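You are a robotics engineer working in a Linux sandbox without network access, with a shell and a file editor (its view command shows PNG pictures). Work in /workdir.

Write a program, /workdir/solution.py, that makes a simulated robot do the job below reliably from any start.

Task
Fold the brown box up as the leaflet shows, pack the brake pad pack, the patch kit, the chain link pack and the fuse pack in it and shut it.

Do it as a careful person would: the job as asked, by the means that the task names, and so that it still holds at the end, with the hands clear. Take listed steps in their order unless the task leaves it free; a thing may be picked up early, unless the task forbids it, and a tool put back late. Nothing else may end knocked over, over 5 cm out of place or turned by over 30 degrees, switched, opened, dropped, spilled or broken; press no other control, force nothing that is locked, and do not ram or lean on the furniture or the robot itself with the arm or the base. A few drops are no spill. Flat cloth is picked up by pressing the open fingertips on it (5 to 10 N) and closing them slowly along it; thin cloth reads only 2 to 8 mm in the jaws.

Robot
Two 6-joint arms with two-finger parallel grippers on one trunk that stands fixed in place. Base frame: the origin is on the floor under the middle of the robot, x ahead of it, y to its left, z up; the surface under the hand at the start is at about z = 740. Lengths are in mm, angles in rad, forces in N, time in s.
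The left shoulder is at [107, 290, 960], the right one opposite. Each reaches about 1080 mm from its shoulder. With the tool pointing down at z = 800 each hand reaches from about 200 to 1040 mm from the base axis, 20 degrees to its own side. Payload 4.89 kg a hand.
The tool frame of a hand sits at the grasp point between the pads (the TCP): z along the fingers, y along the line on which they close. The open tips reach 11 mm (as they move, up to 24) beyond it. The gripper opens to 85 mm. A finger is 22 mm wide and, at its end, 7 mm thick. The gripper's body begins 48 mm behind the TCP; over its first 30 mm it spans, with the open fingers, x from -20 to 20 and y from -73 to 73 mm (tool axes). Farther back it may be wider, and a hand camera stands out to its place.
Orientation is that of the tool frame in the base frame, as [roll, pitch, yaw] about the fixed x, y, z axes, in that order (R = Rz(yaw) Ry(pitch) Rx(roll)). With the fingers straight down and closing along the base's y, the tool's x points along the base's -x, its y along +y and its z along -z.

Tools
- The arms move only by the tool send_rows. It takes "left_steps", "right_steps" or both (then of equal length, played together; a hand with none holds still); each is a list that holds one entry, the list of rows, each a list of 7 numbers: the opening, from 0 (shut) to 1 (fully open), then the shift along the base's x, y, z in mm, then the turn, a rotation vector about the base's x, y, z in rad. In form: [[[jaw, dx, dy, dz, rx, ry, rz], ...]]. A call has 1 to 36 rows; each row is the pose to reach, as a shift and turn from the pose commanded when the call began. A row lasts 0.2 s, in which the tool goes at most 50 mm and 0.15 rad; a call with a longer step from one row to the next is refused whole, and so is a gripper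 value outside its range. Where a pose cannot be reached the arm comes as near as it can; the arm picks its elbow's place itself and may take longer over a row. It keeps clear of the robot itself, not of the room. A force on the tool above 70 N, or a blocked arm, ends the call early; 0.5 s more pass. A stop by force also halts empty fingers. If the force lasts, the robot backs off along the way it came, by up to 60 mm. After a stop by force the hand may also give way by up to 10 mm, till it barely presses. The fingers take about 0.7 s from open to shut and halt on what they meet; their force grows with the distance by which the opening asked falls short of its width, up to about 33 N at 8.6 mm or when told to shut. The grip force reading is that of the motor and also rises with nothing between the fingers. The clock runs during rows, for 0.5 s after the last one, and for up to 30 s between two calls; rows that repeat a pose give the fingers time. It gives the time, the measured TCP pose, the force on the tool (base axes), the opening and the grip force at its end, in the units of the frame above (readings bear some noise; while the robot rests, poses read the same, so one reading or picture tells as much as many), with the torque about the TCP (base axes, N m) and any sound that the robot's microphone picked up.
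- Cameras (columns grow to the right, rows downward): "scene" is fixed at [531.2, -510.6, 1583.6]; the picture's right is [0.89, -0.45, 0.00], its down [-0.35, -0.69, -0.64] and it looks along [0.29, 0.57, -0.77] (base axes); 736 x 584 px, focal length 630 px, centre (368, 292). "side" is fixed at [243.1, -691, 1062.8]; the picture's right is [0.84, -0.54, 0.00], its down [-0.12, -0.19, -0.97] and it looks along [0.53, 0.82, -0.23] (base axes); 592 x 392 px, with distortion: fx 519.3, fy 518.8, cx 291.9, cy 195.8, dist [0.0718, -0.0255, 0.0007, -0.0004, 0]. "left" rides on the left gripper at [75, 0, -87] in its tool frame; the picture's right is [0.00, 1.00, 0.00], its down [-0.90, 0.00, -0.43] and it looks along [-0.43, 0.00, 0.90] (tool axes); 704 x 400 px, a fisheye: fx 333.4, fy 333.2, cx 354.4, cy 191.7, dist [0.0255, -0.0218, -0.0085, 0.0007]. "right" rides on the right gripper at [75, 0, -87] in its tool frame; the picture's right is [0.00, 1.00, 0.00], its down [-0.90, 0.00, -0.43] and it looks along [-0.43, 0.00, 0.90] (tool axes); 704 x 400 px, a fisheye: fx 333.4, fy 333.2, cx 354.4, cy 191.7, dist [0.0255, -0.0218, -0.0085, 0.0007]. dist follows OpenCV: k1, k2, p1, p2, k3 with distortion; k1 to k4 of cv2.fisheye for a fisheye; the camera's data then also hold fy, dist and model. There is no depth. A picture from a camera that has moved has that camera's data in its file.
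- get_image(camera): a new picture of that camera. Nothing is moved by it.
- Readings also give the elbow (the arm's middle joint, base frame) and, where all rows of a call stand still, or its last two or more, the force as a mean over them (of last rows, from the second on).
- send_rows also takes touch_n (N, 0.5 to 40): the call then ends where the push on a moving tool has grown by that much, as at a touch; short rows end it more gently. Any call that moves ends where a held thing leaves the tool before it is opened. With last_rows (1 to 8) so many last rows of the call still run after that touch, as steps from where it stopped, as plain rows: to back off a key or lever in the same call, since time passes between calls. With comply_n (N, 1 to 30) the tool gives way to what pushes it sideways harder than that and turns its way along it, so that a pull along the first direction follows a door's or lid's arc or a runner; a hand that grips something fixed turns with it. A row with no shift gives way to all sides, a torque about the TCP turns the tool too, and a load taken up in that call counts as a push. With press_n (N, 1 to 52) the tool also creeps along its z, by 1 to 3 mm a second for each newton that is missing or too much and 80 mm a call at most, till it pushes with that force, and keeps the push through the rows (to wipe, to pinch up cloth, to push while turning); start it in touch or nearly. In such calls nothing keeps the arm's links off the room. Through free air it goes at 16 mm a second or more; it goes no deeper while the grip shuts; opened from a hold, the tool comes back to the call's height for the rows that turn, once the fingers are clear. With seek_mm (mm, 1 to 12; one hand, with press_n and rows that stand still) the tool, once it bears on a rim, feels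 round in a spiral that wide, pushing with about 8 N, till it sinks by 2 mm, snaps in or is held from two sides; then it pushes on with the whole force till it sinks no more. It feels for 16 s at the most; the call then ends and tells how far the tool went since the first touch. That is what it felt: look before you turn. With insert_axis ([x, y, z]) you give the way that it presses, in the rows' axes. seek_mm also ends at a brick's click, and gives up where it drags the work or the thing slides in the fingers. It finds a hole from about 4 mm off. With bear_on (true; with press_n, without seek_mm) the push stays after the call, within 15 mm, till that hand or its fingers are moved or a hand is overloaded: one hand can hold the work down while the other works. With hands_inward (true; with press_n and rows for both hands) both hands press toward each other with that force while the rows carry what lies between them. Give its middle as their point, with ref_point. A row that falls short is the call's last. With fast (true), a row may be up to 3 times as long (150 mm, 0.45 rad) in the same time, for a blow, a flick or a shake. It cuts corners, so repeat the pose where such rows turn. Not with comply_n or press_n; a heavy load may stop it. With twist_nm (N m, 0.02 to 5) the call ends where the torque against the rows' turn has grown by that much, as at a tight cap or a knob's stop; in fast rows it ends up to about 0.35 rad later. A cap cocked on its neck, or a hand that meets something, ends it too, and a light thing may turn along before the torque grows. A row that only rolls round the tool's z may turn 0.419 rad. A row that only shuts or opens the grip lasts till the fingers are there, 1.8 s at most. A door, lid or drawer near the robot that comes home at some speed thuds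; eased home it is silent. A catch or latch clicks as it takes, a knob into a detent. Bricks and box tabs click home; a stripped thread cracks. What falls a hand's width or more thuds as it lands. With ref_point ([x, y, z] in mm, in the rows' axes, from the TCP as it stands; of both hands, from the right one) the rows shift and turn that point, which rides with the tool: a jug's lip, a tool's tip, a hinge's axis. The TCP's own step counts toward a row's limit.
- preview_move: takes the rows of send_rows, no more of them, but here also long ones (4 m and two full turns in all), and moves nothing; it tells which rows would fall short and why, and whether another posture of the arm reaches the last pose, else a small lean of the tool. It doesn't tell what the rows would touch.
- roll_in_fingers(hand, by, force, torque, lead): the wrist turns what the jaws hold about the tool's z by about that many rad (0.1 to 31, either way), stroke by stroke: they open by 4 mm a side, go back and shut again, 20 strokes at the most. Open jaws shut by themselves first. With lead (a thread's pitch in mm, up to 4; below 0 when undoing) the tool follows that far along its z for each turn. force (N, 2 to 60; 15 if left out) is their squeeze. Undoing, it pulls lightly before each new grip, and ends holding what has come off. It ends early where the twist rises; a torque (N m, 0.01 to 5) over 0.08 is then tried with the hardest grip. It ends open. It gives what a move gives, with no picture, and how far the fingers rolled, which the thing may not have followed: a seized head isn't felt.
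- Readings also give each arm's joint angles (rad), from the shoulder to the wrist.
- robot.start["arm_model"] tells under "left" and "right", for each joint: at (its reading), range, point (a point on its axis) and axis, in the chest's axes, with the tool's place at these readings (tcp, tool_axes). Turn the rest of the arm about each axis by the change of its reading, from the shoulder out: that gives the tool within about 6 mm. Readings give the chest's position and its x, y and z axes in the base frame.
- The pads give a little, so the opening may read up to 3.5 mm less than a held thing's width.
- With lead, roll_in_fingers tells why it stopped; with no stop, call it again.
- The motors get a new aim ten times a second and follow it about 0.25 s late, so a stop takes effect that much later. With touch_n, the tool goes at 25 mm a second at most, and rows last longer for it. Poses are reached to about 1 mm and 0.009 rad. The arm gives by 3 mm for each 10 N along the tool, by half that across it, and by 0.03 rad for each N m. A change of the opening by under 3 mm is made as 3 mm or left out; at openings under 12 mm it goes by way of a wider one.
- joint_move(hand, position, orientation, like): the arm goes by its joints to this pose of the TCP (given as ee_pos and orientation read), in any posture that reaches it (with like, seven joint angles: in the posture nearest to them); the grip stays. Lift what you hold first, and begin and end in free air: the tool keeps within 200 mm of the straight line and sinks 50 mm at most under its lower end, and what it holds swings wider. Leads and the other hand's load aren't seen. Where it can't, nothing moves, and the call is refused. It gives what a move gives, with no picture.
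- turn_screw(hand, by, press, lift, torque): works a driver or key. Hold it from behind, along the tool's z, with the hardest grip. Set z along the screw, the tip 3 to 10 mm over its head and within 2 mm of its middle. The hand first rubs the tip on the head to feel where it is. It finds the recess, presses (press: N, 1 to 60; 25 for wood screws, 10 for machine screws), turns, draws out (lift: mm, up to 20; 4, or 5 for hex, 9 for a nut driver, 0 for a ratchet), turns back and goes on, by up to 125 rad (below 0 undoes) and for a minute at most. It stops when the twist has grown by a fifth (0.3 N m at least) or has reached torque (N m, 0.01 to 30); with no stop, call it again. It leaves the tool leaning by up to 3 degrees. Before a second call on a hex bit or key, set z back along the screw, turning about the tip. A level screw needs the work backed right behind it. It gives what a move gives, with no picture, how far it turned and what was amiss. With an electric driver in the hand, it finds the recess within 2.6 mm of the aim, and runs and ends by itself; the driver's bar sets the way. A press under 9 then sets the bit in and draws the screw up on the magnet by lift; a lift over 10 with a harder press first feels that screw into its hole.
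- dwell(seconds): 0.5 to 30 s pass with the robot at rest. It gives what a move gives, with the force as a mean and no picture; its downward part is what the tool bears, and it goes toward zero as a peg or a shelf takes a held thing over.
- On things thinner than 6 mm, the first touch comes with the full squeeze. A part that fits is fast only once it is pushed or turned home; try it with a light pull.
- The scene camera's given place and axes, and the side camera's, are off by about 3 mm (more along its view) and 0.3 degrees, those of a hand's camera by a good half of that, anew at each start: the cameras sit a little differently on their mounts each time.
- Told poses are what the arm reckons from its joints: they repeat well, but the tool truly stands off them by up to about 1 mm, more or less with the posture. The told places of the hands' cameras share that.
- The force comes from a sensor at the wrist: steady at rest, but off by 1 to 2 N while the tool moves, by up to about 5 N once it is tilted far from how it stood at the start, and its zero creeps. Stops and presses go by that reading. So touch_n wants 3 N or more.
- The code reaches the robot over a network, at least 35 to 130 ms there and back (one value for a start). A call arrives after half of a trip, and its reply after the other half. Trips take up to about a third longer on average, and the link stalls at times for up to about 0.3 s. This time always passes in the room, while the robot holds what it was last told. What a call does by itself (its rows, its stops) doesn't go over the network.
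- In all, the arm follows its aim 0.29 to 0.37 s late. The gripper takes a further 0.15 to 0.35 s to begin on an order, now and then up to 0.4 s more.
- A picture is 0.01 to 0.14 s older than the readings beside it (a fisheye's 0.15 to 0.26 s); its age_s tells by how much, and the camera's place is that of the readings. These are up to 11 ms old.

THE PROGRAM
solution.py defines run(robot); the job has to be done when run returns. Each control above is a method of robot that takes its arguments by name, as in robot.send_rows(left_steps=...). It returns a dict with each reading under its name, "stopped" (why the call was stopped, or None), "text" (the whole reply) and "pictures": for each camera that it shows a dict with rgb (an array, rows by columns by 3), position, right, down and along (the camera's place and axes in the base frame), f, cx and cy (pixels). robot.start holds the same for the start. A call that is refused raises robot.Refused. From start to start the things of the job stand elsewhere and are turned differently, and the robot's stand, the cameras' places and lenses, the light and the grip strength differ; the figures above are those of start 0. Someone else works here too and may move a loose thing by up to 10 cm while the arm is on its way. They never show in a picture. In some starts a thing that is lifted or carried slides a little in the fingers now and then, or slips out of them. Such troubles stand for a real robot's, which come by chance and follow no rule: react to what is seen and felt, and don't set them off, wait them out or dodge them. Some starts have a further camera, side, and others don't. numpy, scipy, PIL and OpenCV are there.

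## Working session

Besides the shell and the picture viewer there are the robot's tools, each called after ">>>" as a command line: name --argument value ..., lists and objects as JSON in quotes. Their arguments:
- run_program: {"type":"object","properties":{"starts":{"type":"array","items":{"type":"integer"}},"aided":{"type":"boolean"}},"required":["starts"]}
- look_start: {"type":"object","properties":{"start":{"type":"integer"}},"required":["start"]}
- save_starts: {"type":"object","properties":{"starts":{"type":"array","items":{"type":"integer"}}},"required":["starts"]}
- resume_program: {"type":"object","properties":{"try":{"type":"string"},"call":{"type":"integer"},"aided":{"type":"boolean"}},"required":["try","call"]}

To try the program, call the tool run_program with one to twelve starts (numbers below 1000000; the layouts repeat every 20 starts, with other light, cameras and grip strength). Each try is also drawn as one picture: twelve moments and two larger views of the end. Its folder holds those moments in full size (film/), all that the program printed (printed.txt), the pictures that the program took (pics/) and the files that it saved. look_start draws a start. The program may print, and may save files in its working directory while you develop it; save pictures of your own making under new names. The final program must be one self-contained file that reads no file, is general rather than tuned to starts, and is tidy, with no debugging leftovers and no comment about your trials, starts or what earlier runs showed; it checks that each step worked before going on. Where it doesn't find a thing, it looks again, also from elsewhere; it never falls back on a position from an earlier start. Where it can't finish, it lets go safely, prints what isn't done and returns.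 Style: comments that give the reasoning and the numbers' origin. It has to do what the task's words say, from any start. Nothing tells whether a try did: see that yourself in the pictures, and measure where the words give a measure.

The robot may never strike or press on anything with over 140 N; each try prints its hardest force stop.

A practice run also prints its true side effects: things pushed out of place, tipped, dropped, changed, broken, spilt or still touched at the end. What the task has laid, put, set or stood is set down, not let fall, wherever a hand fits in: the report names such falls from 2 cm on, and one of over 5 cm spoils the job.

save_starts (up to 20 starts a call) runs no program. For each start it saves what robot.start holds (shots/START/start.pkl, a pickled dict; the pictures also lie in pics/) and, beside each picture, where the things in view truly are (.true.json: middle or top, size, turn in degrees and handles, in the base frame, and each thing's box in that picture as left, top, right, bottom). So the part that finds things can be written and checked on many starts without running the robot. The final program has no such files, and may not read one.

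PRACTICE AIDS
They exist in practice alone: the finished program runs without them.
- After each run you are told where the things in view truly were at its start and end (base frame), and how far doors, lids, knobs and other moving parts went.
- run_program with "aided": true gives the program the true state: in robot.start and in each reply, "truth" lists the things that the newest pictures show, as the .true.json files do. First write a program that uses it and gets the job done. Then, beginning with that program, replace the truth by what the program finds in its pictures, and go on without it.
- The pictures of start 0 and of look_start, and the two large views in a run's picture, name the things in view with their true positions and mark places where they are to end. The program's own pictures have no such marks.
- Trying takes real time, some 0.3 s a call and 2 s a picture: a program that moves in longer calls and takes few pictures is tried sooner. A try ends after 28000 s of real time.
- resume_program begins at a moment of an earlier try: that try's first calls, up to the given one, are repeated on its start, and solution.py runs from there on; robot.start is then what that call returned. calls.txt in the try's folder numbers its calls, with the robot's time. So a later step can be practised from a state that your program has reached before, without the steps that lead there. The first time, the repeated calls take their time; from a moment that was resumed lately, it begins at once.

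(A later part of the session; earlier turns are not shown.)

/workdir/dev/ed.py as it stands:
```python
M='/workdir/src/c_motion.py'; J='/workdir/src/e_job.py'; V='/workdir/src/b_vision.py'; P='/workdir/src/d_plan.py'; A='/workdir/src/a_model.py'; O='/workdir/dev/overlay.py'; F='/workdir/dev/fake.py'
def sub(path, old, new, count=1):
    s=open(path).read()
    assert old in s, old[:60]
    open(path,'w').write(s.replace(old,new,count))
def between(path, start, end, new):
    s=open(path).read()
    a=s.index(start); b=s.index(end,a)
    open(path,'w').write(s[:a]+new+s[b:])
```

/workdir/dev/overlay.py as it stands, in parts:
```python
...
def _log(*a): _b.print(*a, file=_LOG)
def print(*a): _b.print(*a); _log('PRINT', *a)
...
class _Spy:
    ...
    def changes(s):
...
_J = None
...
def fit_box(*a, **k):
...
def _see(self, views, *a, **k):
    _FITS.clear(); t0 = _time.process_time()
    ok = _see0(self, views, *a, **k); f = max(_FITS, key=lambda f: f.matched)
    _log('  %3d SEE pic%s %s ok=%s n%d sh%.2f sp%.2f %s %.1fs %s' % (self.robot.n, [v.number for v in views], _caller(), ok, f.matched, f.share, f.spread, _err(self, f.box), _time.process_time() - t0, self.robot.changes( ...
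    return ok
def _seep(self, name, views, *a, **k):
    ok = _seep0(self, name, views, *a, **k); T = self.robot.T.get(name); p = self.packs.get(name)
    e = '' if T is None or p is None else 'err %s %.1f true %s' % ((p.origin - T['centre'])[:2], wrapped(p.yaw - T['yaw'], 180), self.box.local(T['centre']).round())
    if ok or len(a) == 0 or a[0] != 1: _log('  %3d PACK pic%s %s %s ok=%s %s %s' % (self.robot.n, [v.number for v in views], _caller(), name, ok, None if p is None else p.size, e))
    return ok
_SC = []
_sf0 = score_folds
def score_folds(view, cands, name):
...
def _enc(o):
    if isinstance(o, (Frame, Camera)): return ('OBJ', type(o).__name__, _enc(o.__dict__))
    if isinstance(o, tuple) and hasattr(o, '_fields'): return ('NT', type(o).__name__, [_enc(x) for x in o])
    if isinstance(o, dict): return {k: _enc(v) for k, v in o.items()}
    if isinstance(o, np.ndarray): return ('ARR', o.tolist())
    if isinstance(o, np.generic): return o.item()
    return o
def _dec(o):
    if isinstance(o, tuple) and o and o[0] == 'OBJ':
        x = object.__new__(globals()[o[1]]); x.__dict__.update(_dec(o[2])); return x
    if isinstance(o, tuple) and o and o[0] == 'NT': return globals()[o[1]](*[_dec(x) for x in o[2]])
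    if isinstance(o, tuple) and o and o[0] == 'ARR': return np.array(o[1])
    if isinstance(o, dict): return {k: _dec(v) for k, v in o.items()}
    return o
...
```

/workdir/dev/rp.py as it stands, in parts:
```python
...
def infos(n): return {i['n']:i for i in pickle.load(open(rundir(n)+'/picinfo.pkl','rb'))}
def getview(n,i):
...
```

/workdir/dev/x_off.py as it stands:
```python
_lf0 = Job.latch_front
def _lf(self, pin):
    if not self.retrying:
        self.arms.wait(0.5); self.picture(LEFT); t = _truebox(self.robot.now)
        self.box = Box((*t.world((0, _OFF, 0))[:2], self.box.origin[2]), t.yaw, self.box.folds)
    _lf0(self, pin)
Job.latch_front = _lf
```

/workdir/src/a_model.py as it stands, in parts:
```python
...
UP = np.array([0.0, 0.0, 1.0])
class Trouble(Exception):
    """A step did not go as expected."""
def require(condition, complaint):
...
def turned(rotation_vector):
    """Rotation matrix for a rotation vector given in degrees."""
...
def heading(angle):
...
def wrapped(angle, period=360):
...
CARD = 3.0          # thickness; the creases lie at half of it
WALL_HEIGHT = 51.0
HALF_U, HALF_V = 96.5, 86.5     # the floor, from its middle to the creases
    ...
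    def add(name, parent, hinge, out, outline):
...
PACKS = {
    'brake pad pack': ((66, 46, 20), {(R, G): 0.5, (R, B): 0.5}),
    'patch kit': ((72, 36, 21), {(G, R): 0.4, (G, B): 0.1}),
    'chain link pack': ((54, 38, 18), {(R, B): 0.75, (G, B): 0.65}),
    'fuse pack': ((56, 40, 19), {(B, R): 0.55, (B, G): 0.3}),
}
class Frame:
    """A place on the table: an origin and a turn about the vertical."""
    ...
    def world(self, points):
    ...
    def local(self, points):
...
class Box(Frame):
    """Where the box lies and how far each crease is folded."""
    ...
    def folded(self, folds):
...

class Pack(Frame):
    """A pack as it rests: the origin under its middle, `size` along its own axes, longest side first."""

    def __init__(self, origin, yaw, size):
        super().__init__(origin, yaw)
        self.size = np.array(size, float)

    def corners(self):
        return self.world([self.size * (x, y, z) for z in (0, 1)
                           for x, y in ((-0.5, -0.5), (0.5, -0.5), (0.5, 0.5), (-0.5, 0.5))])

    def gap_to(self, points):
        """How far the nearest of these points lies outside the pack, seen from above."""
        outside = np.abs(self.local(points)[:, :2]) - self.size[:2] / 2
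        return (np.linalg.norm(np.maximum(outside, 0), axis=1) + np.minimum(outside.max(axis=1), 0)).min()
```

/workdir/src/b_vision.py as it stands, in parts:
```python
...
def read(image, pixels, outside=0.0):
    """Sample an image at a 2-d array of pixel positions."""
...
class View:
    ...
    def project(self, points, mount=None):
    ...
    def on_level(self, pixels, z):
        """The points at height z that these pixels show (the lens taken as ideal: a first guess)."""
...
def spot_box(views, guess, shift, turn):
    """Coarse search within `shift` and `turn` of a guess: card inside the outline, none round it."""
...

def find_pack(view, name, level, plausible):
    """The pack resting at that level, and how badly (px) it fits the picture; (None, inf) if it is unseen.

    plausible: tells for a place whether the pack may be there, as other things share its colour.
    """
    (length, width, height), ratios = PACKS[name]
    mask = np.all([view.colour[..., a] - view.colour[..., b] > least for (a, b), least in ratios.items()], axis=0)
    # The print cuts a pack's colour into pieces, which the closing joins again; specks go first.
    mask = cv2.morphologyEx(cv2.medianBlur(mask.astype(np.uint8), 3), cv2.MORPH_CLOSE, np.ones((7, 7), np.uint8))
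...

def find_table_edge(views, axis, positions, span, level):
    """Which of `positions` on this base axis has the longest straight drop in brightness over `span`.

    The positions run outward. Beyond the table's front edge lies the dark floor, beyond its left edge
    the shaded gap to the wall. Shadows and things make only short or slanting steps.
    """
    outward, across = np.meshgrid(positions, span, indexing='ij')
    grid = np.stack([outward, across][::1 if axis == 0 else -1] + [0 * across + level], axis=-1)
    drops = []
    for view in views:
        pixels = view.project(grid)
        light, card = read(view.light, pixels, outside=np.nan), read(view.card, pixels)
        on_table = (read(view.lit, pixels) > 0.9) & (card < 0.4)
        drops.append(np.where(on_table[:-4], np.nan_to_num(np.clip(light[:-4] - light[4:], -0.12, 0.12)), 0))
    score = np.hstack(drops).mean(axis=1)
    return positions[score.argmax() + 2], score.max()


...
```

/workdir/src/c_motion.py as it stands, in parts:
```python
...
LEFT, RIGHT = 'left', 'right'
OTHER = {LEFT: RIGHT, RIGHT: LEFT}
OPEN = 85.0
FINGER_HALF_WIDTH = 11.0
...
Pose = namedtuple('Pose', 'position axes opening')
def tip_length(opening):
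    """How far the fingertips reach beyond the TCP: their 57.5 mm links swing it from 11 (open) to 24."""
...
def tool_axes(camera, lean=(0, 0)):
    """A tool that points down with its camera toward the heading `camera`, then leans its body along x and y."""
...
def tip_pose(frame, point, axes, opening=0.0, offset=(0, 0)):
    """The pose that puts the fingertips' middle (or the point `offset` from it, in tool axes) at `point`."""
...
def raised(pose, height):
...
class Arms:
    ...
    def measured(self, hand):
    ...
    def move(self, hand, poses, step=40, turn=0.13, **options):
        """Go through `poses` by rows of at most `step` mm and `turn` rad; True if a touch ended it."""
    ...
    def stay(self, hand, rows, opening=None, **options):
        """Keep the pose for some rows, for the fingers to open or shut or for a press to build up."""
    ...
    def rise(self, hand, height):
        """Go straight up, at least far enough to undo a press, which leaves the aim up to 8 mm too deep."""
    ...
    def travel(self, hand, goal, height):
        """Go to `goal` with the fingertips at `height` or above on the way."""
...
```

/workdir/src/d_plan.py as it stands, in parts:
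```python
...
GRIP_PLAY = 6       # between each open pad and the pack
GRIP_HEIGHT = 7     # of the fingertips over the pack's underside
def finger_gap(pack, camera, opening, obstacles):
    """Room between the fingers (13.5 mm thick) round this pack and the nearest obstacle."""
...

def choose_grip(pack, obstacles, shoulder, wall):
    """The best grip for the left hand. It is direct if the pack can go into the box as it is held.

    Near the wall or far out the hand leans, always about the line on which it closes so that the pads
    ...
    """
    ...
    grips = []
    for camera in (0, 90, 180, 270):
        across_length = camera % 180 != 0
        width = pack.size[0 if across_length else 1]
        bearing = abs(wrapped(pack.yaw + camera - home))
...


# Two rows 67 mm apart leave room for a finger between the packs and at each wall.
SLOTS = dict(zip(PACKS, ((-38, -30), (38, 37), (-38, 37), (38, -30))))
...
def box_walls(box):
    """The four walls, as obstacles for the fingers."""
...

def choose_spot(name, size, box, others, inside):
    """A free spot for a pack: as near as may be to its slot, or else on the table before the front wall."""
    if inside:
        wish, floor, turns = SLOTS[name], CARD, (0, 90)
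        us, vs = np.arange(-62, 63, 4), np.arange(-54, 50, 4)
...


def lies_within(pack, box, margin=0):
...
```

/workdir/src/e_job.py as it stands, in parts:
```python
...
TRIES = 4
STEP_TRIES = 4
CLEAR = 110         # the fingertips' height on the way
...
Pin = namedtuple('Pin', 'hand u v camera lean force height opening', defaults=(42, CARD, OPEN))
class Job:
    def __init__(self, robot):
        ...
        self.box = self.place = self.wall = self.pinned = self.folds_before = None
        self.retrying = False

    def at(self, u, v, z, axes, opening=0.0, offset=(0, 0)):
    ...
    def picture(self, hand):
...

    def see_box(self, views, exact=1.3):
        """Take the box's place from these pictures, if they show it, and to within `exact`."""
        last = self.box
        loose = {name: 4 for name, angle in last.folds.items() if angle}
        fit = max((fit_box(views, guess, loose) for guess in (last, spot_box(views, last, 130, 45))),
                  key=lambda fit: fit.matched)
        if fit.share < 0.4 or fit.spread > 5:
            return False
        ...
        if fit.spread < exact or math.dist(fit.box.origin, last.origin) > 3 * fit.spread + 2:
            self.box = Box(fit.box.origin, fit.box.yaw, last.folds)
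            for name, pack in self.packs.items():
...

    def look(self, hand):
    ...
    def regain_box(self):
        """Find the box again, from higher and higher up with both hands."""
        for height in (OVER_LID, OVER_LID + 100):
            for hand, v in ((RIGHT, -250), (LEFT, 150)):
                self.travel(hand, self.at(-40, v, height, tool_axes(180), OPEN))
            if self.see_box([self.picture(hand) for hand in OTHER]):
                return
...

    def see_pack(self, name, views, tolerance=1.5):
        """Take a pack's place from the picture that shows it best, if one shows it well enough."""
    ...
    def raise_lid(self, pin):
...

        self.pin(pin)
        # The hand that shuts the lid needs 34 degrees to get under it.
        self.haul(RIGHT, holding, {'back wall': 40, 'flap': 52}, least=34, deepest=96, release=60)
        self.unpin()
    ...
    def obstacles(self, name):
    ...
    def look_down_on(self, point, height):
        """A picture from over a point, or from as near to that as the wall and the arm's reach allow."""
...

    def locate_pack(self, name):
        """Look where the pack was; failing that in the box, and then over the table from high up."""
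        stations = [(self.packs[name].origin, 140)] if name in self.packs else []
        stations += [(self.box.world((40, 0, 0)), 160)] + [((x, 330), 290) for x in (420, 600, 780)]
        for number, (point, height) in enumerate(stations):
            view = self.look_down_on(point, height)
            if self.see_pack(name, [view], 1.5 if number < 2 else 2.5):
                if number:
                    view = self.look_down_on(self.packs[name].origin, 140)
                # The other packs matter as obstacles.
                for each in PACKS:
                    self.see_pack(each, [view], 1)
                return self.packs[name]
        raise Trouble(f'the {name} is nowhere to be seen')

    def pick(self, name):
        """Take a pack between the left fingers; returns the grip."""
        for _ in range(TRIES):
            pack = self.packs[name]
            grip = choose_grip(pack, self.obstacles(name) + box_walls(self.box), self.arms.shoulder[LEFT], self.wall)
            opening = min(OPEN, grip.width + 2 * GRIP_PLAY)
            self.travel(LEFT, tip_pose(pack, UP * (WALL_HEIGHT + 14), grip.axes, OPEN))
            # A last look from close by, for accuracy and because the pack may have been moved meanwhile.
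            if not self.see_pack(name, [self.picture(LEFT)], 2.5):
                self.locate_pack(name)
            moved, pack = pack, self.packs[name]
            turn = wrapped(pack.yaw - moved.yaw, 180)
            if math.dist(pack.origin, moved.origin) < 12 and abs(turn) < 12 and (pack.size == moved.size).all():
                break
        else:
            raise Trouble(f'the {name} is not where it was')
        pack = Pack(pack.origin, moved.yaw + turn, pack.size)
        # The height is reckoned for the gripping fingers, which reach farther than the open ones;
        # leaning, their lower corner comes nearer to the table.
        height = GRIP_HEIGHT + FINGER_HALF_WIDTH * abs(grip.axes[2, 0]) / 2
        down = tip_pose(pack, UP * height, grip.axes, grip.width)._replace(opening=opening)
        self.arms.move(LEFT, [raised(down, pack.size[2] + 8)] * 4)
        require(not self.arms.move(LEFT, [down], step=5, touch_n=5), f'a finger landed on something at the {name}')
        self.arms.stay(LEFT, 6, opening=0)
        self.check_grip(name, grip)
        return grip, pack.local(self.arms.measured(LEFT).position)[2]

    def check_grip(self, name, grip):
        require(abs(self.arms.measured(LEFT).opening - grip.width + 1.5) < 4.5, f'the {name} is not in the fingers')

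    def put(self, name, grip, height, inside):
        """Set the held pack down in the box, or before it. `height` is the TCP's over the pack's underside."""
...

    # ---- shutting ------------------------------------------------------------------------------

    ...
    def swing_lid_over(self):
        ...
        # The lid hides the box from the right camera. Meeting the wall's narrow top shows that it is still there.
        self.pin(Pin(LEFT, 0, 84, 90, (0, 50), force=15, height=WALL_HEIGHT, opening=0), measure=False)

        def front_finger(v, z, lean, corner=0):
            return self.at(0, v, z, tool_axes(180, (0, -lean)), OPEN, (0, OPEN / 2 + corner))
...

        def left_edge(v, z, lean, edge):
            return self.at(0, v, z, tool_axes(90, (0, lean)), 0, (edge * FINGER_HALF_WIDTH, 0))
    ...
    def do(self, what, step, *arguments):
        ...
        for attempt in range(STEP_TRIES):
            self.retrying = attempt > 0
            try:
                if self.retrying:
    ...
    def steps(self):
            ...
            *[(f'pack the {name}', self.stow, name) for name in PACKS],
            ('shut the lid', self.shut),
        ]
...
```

View /workdir/v/b.png

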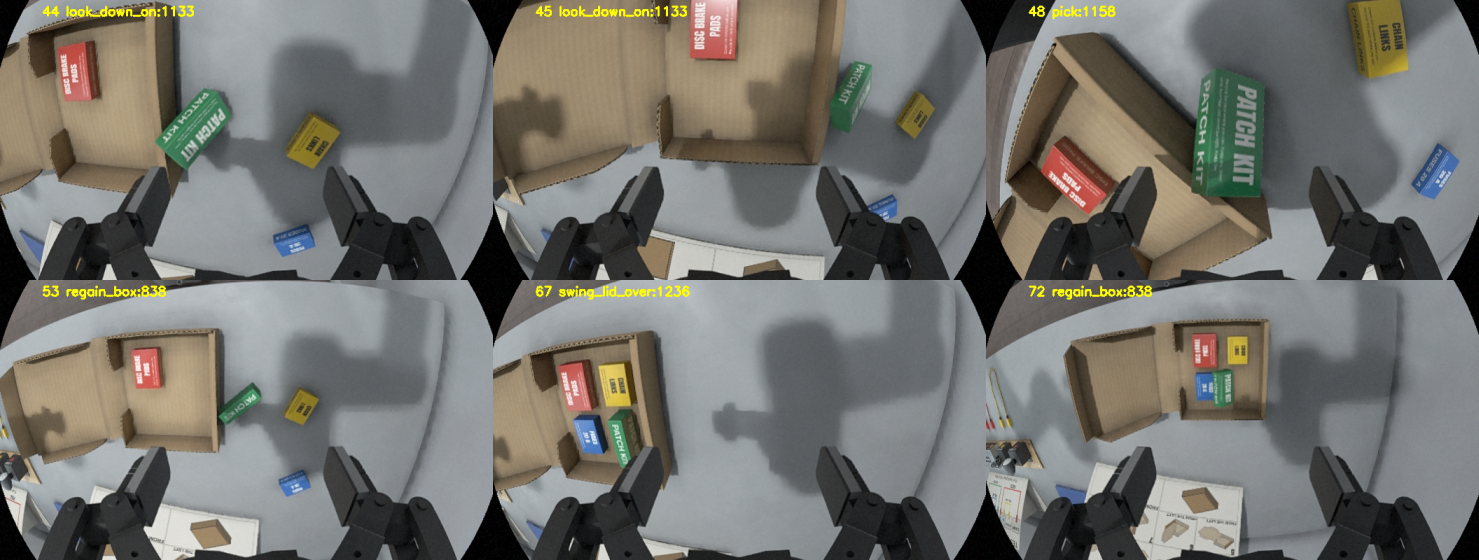

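```bash
cd /workdir && cp -r src /tmp/src_before_fallen
cat > /tmp/e.py <<'EOF'
from ed import *
# ---- model
sub(A, '''class Pack(Frame):
    """A pack as it rests: the origin under its middle, `size` along its own axes, longest side first."""
''', '''BLOCK = np.array([(x, y, z) for z in (-0.5, 0.5) for x, y in ((-0.5, -0.5), (0.5, -0.5), (0.5, 0.5), (-0.5, 0.5))])

# A pack that has fallen and stands on edge, leans on a wall or lies on another.
Fallen = namedtuple('Fallen', 'centre axes size')


class Pack(Frame):
    """A pack that lies flat: the origin under its middle, `size` along its own axes."""
''')
sub(A, """        return self.world([self.size * (x, y, z) for z in (0, 1)
                           for x, y in ((-0.5, -0.5), (0.5, -0.5), (0.5, 0.5), (-0.5, 0.5))])
""", """        return self.world((BLOCK + UP / 2) * self.size)
""")
# ---- vision
between(V, "def find_pack(", "def find_table_edge(", '''def pack_patches(view, name, level):
    """The patches of a pack's colour and roughly its size: where each lies at that level, and its rim's pixels."""
    (length, width, height), ratios = PACKS[name]
    mask = np.all([view.colour[..., a] - view.colour[..., b] > least for (a, b), least in ratios.items()], axis=0)
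    # The print cuts a pack's colour into pieces, which the closing joins again; specks go first.
    mask = cv2.morphologyEx(cv2.medianBlur(mask.astype(np.uint8), 3), cv2.MORPH_CLOSE, np.ones((7, 7), np.uint8))
    for contour in cv2.findContours(mask, cv2.RETR_EXTERNAL, cv2.CHAIN_APPROX_SIMPLE)[0]:
        hull = cv2.convexHull(contour)
        middle = view.on_level(hull[:, 0].mean(axis=0), level + height / 2)
        area = cv2.contourArea(hull) * (np.linalg.norm(middle - view.position) / view.picture['f']) ** 2
        if 0.25 < area / (length * width) < 3:
            rim = hull[:, 0] + 0.5
            yield middle, np.concatenate([np.linspace(a, b, 1 + int(np.linalg.norm(b - a) / 3), endpoint=False)
                                          for a, b in zip(rim, np.roll(rim, -1, axis=0))])


def beyond_outline(view, corners, rim):
    """How far (px) each rim pixel lies outside the outline of the block with these corners."""
    corners = view.project(corners)
    corners = corners[cv2.convexHull(corners.astype(np.float32), returnPoints=False)[:, 0]]
    normals = (np.roll(corners, -1, axis=0) - corners)[:, ::-1] * (1, -1)
    normals /= np.linalg.norm(normals, axis=1, keepdims=True) + 1e-9
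    return (rim @ normals.T - (corners * normals).sum(axis=1)).max(axis=1)


def fit_block(misses, starts):
    """The best fit from any of these starts, and its mean miss. The blur may take up to 2 px off a patch."""
    free = [np.inf] * len(starts[0])
    fits = [least_squares(lambda x: misses(x[:-1]) + x[-1], (*start, 1), loss='soft_l1', max_nfev=30,
                          bounds=(-np.array(free + [1]), free + [2])) for start in starts]
    best = min(fits, key=lambda fit: fit.cost)
    return best.x[:-1], np.abs(best.fun).mean()


def find_pack(view, name, level, plausible):
    """The pack lying flat at that level, and how badly (px) it fits the picture; (None, inf) if it is unseen.

    plausible: tells for a place whether the pack may be there, as other things share its colour.
    """
    def pack(x):
        return Pack((x[0], x[1], level), x[2], PACKS[name][0])

    best = None, math.inf
    for middle, rim in pack_patches(view, name, level):
        if plausible(middle):
            x, error = fit_block(lambda x: beyond_outline(view, pack(x).corners(), rim),
                                 [(*middle[:2], yaw) for yaw in (0, 45, 90, 135)])
            if error < best[1]:
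                best = pack(x), error
    return best


def find_fallen_pack(views, name, near):
    """The pack in any attitude, which takes views from several places; (None, inf) if it is unseen."""
    def pack(x):
        return Fallen(x[:3], turned(UP * x[3]) @ turned((0, x[4], 0)) @ turned((x[5], 0, 0)), np.array(PACKS[name][0]))

    def misses(x):
        centre, axes, size = pack(x)
        return np.concatenate([beyond_outline(view, centre + (BLOCK * size) @ axes.T, rim) for view, rim in rims])

    rims = [(view, rim) for view in views for middle, rim in pack_patches(view, name, near[2])
            if math.dist(middle[:2], near[:2]) < 50]
    if len(rims) < 2:
        return None, math.inf
    x, error = fit_block(misses, [(*near + 25 * UP, yaw, pitch, roll) for yaw in (0, 45, 90, 135)
                                  for pitch in (-35, 35) for roll in (0, 60, 120)])
    return pack(x), error


''')
# ---- plan
sub(P, "def choose_grip(pack, obstacles, shoulder, wall):", "def choose_grip(pack, obstacles, shoulder, wall, cameras=(0, 90, 180, 270)):")
sub(P, "    for camera in (0, 90, 180, 270):\n", "    for camera in cameras:\n")
sub(P, "# Two rows 67 mm apart", '''def choose_rescue(fallen, obstacles, table):
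    """Where upright fingers get most of a fallen pack between them.

    Returns a stand-in for the pack with its origin at the fingertips and its y axis along their closing line,
    the opening that clears the pack, and the turn about that line which would lay the pack flat.
    """
    grid = np.stack(np.meshgrid(*[np.linspace(-0.4, 0.4, 9)] * 3), axis=-1).reshape(-1, 3)
    options = []
    for side, closing in enumerate(fallen.axes.T):
        frame = Frame(fallen.centre, math.degrees(math.atan2(-closing[0], closing[1])))
        axes = frame.axes.T @ fallen.axes
        inside = (grid * fallen.size) @ axes.T
        opening = min(OPEN, np.abs(axes[1]) @ fallen.size + 2 * GRIP_PLAY - 3)
        slant = math.degrees(math.asin(min(1, abs(closing[2]))))
        roll = -wrapped(math.degrees(math.atan2(axes[0, 2], axes[2, 2])), 180) * (side != 2)
        for shift in range(-24, 25, 4):
            stand_in = Pack(frame.world((shift, 0, 0)), frame.yaw, (fallen.size[0], *[fallen.size[side]] * 2))
            # The fingertips stop over whatever is under them.
            stand_in.origin[2] = max([table + GRIP_HEIGHT, fallen.centre[2] - 12] + [
                other.origin[2] + other.size[2] + 3 for other in obstacles if finger_gap(stand_in, 0, opening, [other]) < 1])
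            held = np.mean((np.abs(inside[:, 0] - shift) < FINGER_HALF_WIDTH)
                           & (inside[:, 2] + fallen.centre[2] > stand_in.origin[2]))
            # Held by its broad faces it cannot be laid flat at once.
            cost = slant + 25 * (side == 2) + abs(shift) / 2 - 300 * min(held, 0.2)
            options.append((cost, stand_in, opening, roll))
    return min(options, key=lambda option: option[0])[1:]


# Two rows 67 mm apart''')
# ---- job
between(J, "    def locate_pack(self, name):", "    def check_grip(", '''    def locate_pack(self, name):
        """Look where the pack was; failing that in the box, and then over the table from high up."""
        stations = [(self.packs[name].origin, 140)] if name in self.packs else []
        stations += [(self.box.world((40, 0, 0)), 160)] + [((x, 330), 290) for x in (420, 600, 780)]
        for point, height in stations:
            views = [self.look_down_on(point, height)]
            if not self.see_pack(name, views, 8):
                continue
            near = self.packs[name].origin
            if height > 140 or math.dist(near[:2], point[:2]) > 30:
                views = [self.look_down_on(near, 140)]
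            # The other packs matter as obstacles.
            flat = {each: self.see_pack(each, views, 1) for each in PACKS}
            if flat[name] and not self.retries:
                return self.packs[name]
            # It may have fallen. From farther out the fingers do not hide it.
            views += [self.look_down_on(near + (40, aside, 0), 140) for aside in (-45, 45)]
            fallen, error = find_fallen_pack(views, name, near)
            if error < 1.5 and (abs(fallen.axes[2, 2]) < heading(12)[0]
                                or fallen.centre[2] > self.box.origin[2] + CARD + fallen.size[2]):
                return fallen
            if self.see_pack(name, views, 2.5):
                return self.packs[name]
        raise Trouble(f'the {name} is nowhere to be seen')

    def grasp(self, name, grip, down):
        """Bring the fingers down round a pack and shut them."""
        self.arms.stay(LEFT, 4, opening=down.opening)
        require(not self.arms.move(LEFT, [down], step=5, touch_n=5), f'a finger landed on something at the {name}')
        self.set_down.discard(name)
        self.arms.stay(LEFT, 6, opening=0)
        self.check_grip(name, grip)

    def pick(self, name):
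        """Take a pack that lies flat; returns the grip and the TCP's height over the pack's underside."""
        pack = self.packs[name]
        grip = choose_grip(pack, self.obstacles(name) + box_walls(self.box), self.arms.shoulder[LEFT], self.wall)
        self.travel(LEFT, tip_pose(pack, UP * (WALL_HEIGHT + 14), grip.axes, OPEN))
        # A last look from close by, for accuracy and because the pack may have been moved meanwhile.
        require(self.see_pack(name, [self.picture(LEFT)], 2.5), f'the {name} is not where it was')
        origin, turn = self.packs[name].origin, wrapped(self.packs[name].yaw - pack.yaw, 180)
        require(math.dist(origin, pack.origin) < 12 and abs(turn) < 12, f'the {name} has been moved')
        pack = Pack(origin, pack.yaw + turn, pack.size)
        # The height is reckoned for the gripping fingers, which reach farther than the open ones;
        # leaning, their lower corner comes nearer to the table.
        height = GRIP_HEIGHT + FINGER_HALF_WIDTH * abs(grip.axes[2, 0]) / 2
        down = tip_pose(pack, UP * height, grip.axes, grip.width)._replace(opening=min(OPEN, grip.width + 2 * GRIP_PLAY))
        self.arms.move(LEFT, [raised(down, WALL_HEIGHT + 14 - height)])
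        self.grasp(name, grip, down)
        return grip, pack.local(self.arms.measured(LEFT).position)[2]

    def pick_fallen(self, name, fallen):
        """Take a pack that does not lie flat; returns the same as `pick`, for a hand that tips it toward flat."""
        stand_in, opening, roll = choose_rescue(fallen, self.obstacles(name) + box_walls(self.box), self.box.origin[2])
        grip = choose_grip(stand_in, [], self.arms.shoulder[LEFT], self.wall, cameras=(0, 180))
        down = tip_pose(stand_in, (0, 0, 0), grip.axes, grip.width)._replace(opening=opening)
        corners = fallen.centre + (BLOCK * fallen.size) @ fallen.axes.T
        self.travel(LEFT, raised(down, max(corners[:, 2].max(), self.box.origin[2] + WALL_HEIGHT) + 10 - stand_in.origin[2]))
        self.grasp(name, grip, down)
        # The hand leans by 35 degrees at most, or its camera would meet the table; the pack tips on by itself.
        lean = -math.degrees(math.asin(grip.axes[0, 2]))
        tip = turned((0, np.clip(lean + roll, -35, 35) - lean, 0))
        corners = (corners - down.position) @ stand_in.axes @ tip.T
        self.arms.rise(LEFT, self.box.origin[2] + CLEAR + 20)
        return grip._replace(axes=tip @ grip.axes, direct=False), -corners[:, 2].min()

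''')
between(J, "    def put(self, name", "    # ---- shutting", '''    def put(self, name, grip, height):
        """Set the held pack down in the box, or before it if the grip is not direct."""
        def over(spot, gap):
            """Of the two ways round, the one with the camera toward the robot, or leaning over the box."""
            poses = [Pose(spot.origin + UP * gap + turned(UP * yaw) @ offset, turned(UP * yaw) @ grip.axes, 0)
                     for yaw in (spot.yaw, spot.yaw + 180)]
            return max(poses, key=lambda pose: pose.axes[:, 0] @ self.box.axes @ (-1, 1, 0))

        def carry():
            """The pack goes just over the walls, so that it would not fall far."""
            spot = choose_spot(name, self.box, self.obstacles(name), inside=grip.direct)
            self.arms.travel(LEFT, over(spot, WALL_HEIGHT + 12), self.box.origin[2] + WALL_HEIGHT + 22)
            self.check_grip(name, grip)
            return spot

        offset = -grip.axes[:, 2] * tip_length(grip.width) * (1, 1, 0) + UP * height
        spot = carry()
        if grip.direct:
            if not self.see_box([self.picture(LEFT)]):
                self.travel(LEFT, self.at(-40, 150, 200, tool_axes(180)))
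                self.look(LEFT)
            spot = carry()
        self.packs[name] = spot
        self.arms.move(LEFT, [over(spot, -6)], step=5, touch_n=4)
        self.check_grip(name, grip)
        # The pack may have slid a little way out of the fingers.
        require(self.arms.measured(LEFT).position[2] - spot.origin[2] - height < 14, f'the {name} met something')
        self.arms.stay(LEFT, 5, opening=grip.width + 5)
        self.set_down.add(name)
        self.arms.rise(LEFT, self.box.origin[2] + CLEAR)

    def stow(self, name):
        """Bring a pack into the box. From an awkward place it is first set down before the box."""
        for _ in range(TRIES):
            pack = self.locate_pack(name)
            if isinstance(pack, Fallen):
                self.put(name, *self.pick_fallen(name, pack))
            # One that has dropped into the box is put in its proper place, unless the fingers do not get at it.
            elif lies_within(pack, self.box) and (name in self.set_down or self.retries > 2):
                return
            else:
                self.put(name, *self.pick(name))
        raise Trouble(f'the {name} does not lie in the box')

    def check_contents(self):
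        view = self.look_down_on(self.box.world((40, 0, 0)), 160)
        for name in [name for name in PACKS
                     if not (self.see_pack(name, [view]) and lies_within(self.packs[name], self.box))]:
            self.stow(name)

''')
sub(P, "def choose_spot(name, size, box, others, inside):", "def choose_spot(name, box, others, inside):")
sub(P, "    if inside:\n        wish, floor", "    size = PACKS[name][0]\n    if inside:\n        wish, floor")
sub(J, "            ('shut the lid', self.shut),", "            ('check the contents', self.check_contents),\n            ('shut the lid', self.shut),")
sub(J, "        self.retrying = False\n", "        self.set_down, self.retries = set(), 0\n")
sub(J, "            self.retrying = attempt > 0\n", "            self.retries = attempt\n")
s = open(J).read().replace('self.retrying', 'self.retries').replace('STEP_TRIES = 4', 'STEP_TRIES = 6'); open(J, 'w').write(s)
# lid at any angle
sub(J, '''    def see_box(self, views, exact=1.3):
        """Take the box's place from these pictures, if they show it, and to within `exact`."""
        last = self.box
        loose = {name: 4 for name, angle in last.folds.items() if angle}
        fit = max((fit_box(views, guess, loose) for guess in (last, spot_box(views, last, 130, 45))),
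                  key=lambda fit: fit.matched)
''', '''    def see_box(self, views, exact=1.3, shapes=({},)):
        """Take the box's place from these pictures, if they show it, and to within `exact`.

        shapes: the ways in which its folds may differ from the known ones.
        """
        last = self.box
        guesses = [last] + [spot_box(views, last.folded(shape), 160, 45) for shape in shapes]
        fit, guess = max(((fit_box(views, guess, {name: 4 for name, angle in guess.folds.items() if angle}), guess)
                          for guess in guesses), key=lambda fitted: fitted[0].matched)
''')
sub(J, "self.box = Box(fit.box.origin, fit.box.yaw, last.folds)", "self.box = Box(fit.box.origin, fit.box.yaw, guess.folds)")
sub(J, '''        """Find the box again, from higher and higher up with both hands."""
''', '''        """Find the box again, from higher and higher up with both hands."""
        shapes = [{}]
        if self.box.folds['back wall']:     # once it is up, the lid may have come to rest anywhere
            shapes += [{'back wall': wall, 'lid': lid} for wall in range(12, 90, 15) for lid in range(1, 92, 15)]
''')
sub(J, "if self.see_box([self.picture(hand) for hand in OTHER]):", "if self.see_box([self.picture(hand) for hand in OTHER], shapes=shapes):")
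# low, guarded entry under the lid
between(J, "        def front_finger(v, z, lean, corner=0):", "        def left_edge(", '''        def front_finger(v, z, lean, corner=0, opening=OPEN):
            return self.at(0, v, z, tool_axes(180, (0, -lean)), opening, (0, opening / 2 + corner))

        def on_lid(back_wall, lid, distance, lean, corner=7, opening=OPEN):
            """The front finger on the lid's outer face, `distance` from its crease."""
            wall, along = heading(back_wall), heading(back_wall + lid)
            return front_finger(-HALF_V - 49 * wall[0] - distance * along[0] - along[1],
                                1.5 + 49 * wall[1] + distance * along[1] - along[0], lean, corner, opening)

        # The hand leans more than the lid does, so that only a fingertip touches it. Half shut, it gets
        # low enough to pass under a lid that has sagged to 27 degrees.
        self.travel(RIGHT, front_finger(-330, 85, 60, 7, 30))
        require(not self.arms.move(RIGHT, [on_lid(25, 0, 135, 60, 7, 30), on_lid(35, 0, 135, 60, 7, 30), on_lid(45, 0, 130, 60, 7, 55),
                                           on_lid(52, 0, 115, 58)], step=5, touch_n=6), 'the lid does not rise')
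        self.arms.move(RIGHT, [on_lid(65, 0, 100, 48), on_lid(78, 0, 88, 38), on_lid(90, 0, 80, 30),
                               *[on_lid(90, lid, 79, 28) for lid in (10, 20, 30, 40, 50, 55)],
                               on_lid(90, 66, 79, 28, 0)], step=9, turn=0.08)

''')
sub(J, "Pin(LEFT, 0, 84, 90, (0, 50), force=15,", "Pin(LEFT, 0, 84, 90, (0, 50), force=20,")
sub(J, "        # The hand that shuts the lid needs 34 degrees to get under it.\n", "        # The hand that shuts the lid has to get under it.\n")
EOF
PYTHONPATH=dev python3 /tmp/e.py && sed -i 's/self.retrying/self.retries/' dev/x_off.py && python3 - <<'EOF'
s=open('/workdir/dev/overlay.py').read()
s=s.replace("    if isinstance(o, np.ndarray): return ('ARR'","    if isinstance(o, set): return ('SET', sorted(o))\n    if isinstance(o, np.ndarray): return ('ARR'")
s=s.replace("    if isinstance(o, tuple) and o and o[0] == 'ARR'","    if isinstance(o, tuple) and o and o[0] == 'SET': return set(o[1])\n    if isinstance(o, tuple) and o and o[0] == 'ARR'")
s=s.replace("_SC = []\n","""_ffp0 = find_fallen_pack
def find_fallen_pack(views, name, near):
    t0 = _time.process_time(); f, e = _ffp0(views, name, near); T = _J.robot.T.get(name)
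    _log('  %3d FALLEN pic%s %s e%.2f' % (_J.robot.n, [v.number for v in views], name, e), '' if f is None else 'at %s up %s err %s' % (_J.box.local(f.centre), (f.axes[2] * 10).round(), f.centre - T['centre']), 'true tilt', T.get('tilt'), '%.1fs' % (_time.process_time() - t0))
    return f, e
_SC = []
""")
s=s.replace("_FITS.clear(); t0","_FITS.clear(); b0 = self.box; t0").replace("_time.process_time() - t0, self.robot.changes()))\n    return ok\ndef _seep","_time.process_time() - t0, self.robot.changes() + (' shape %.0f %.0f' % (self.box.folds['back wall'], self.box.folds['lid']) if self.box.folds != b0.folds else '')))\n    return ok\ndef _seep")
s=s.replace("if ok or len(a) == 0 or a[0] != 1:","if len(a) == 0 or a[0] != 1 or (ok and T and np.abs((p.origin - T['centre'])[:2]).max() > 3):")
open('/workdir/dev/overlay.py','w').write(s)
EOF
./mk --resume 34_30 "patch kit" && cat > /tmp/ft.py <<'EOF'
import sys; sys.path[:0]=['.','dev']
from rp import *
exec(open('src/c_motion.py').read()+open('src/d_plan.py').read())
I=infos('34_30'); T=I[44]['T']['patch kit']; print({k:T[k] for k in T if k!='box'})
vs=[getview('34_30',I[k]) for k in (44,47,48)]; t0=time.time()
print([round(find_pack(v,'patch kit',740,lambda p:True)[1],1) for v in vs])
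f,e=find_fallen_pack(vs,'patch kit',np.array([*T['centre'][:2],740.])+[10,-8,0]); print(f.centre,f.axes[2]*10,e,time.time()-t0)
b=Box(*I[44]['box']); si,op,roll=choose_rescue(f,box_walls(b),740); print(b.local(si.origin),si.yaw,si.size,op,roll)
EOF
python3 /tmp/ft.py
```

```text
resume try 034_start30 call 248 pack the patch kit
{'name': 'patch kit', 'centre': [507.0, 247.0, 776.0], 'size': [72.0, 36.0, 21.0], 'yaw': -48.0, 'tilt': 47, 'foot_top_z': [740.0, 812.0]}
[np.float64(4.1), np.float64(3.7), np.float64(10.4)]
[507.5 246.3 774.9] [ 6.2  4.  -6.8] 0.9286250031254581 1.033282995223999
[ 17.6 119.5  23.1] 111.0588485073117 [72. 36. 36.] 67.71615947348099 -44.80251622287531
```

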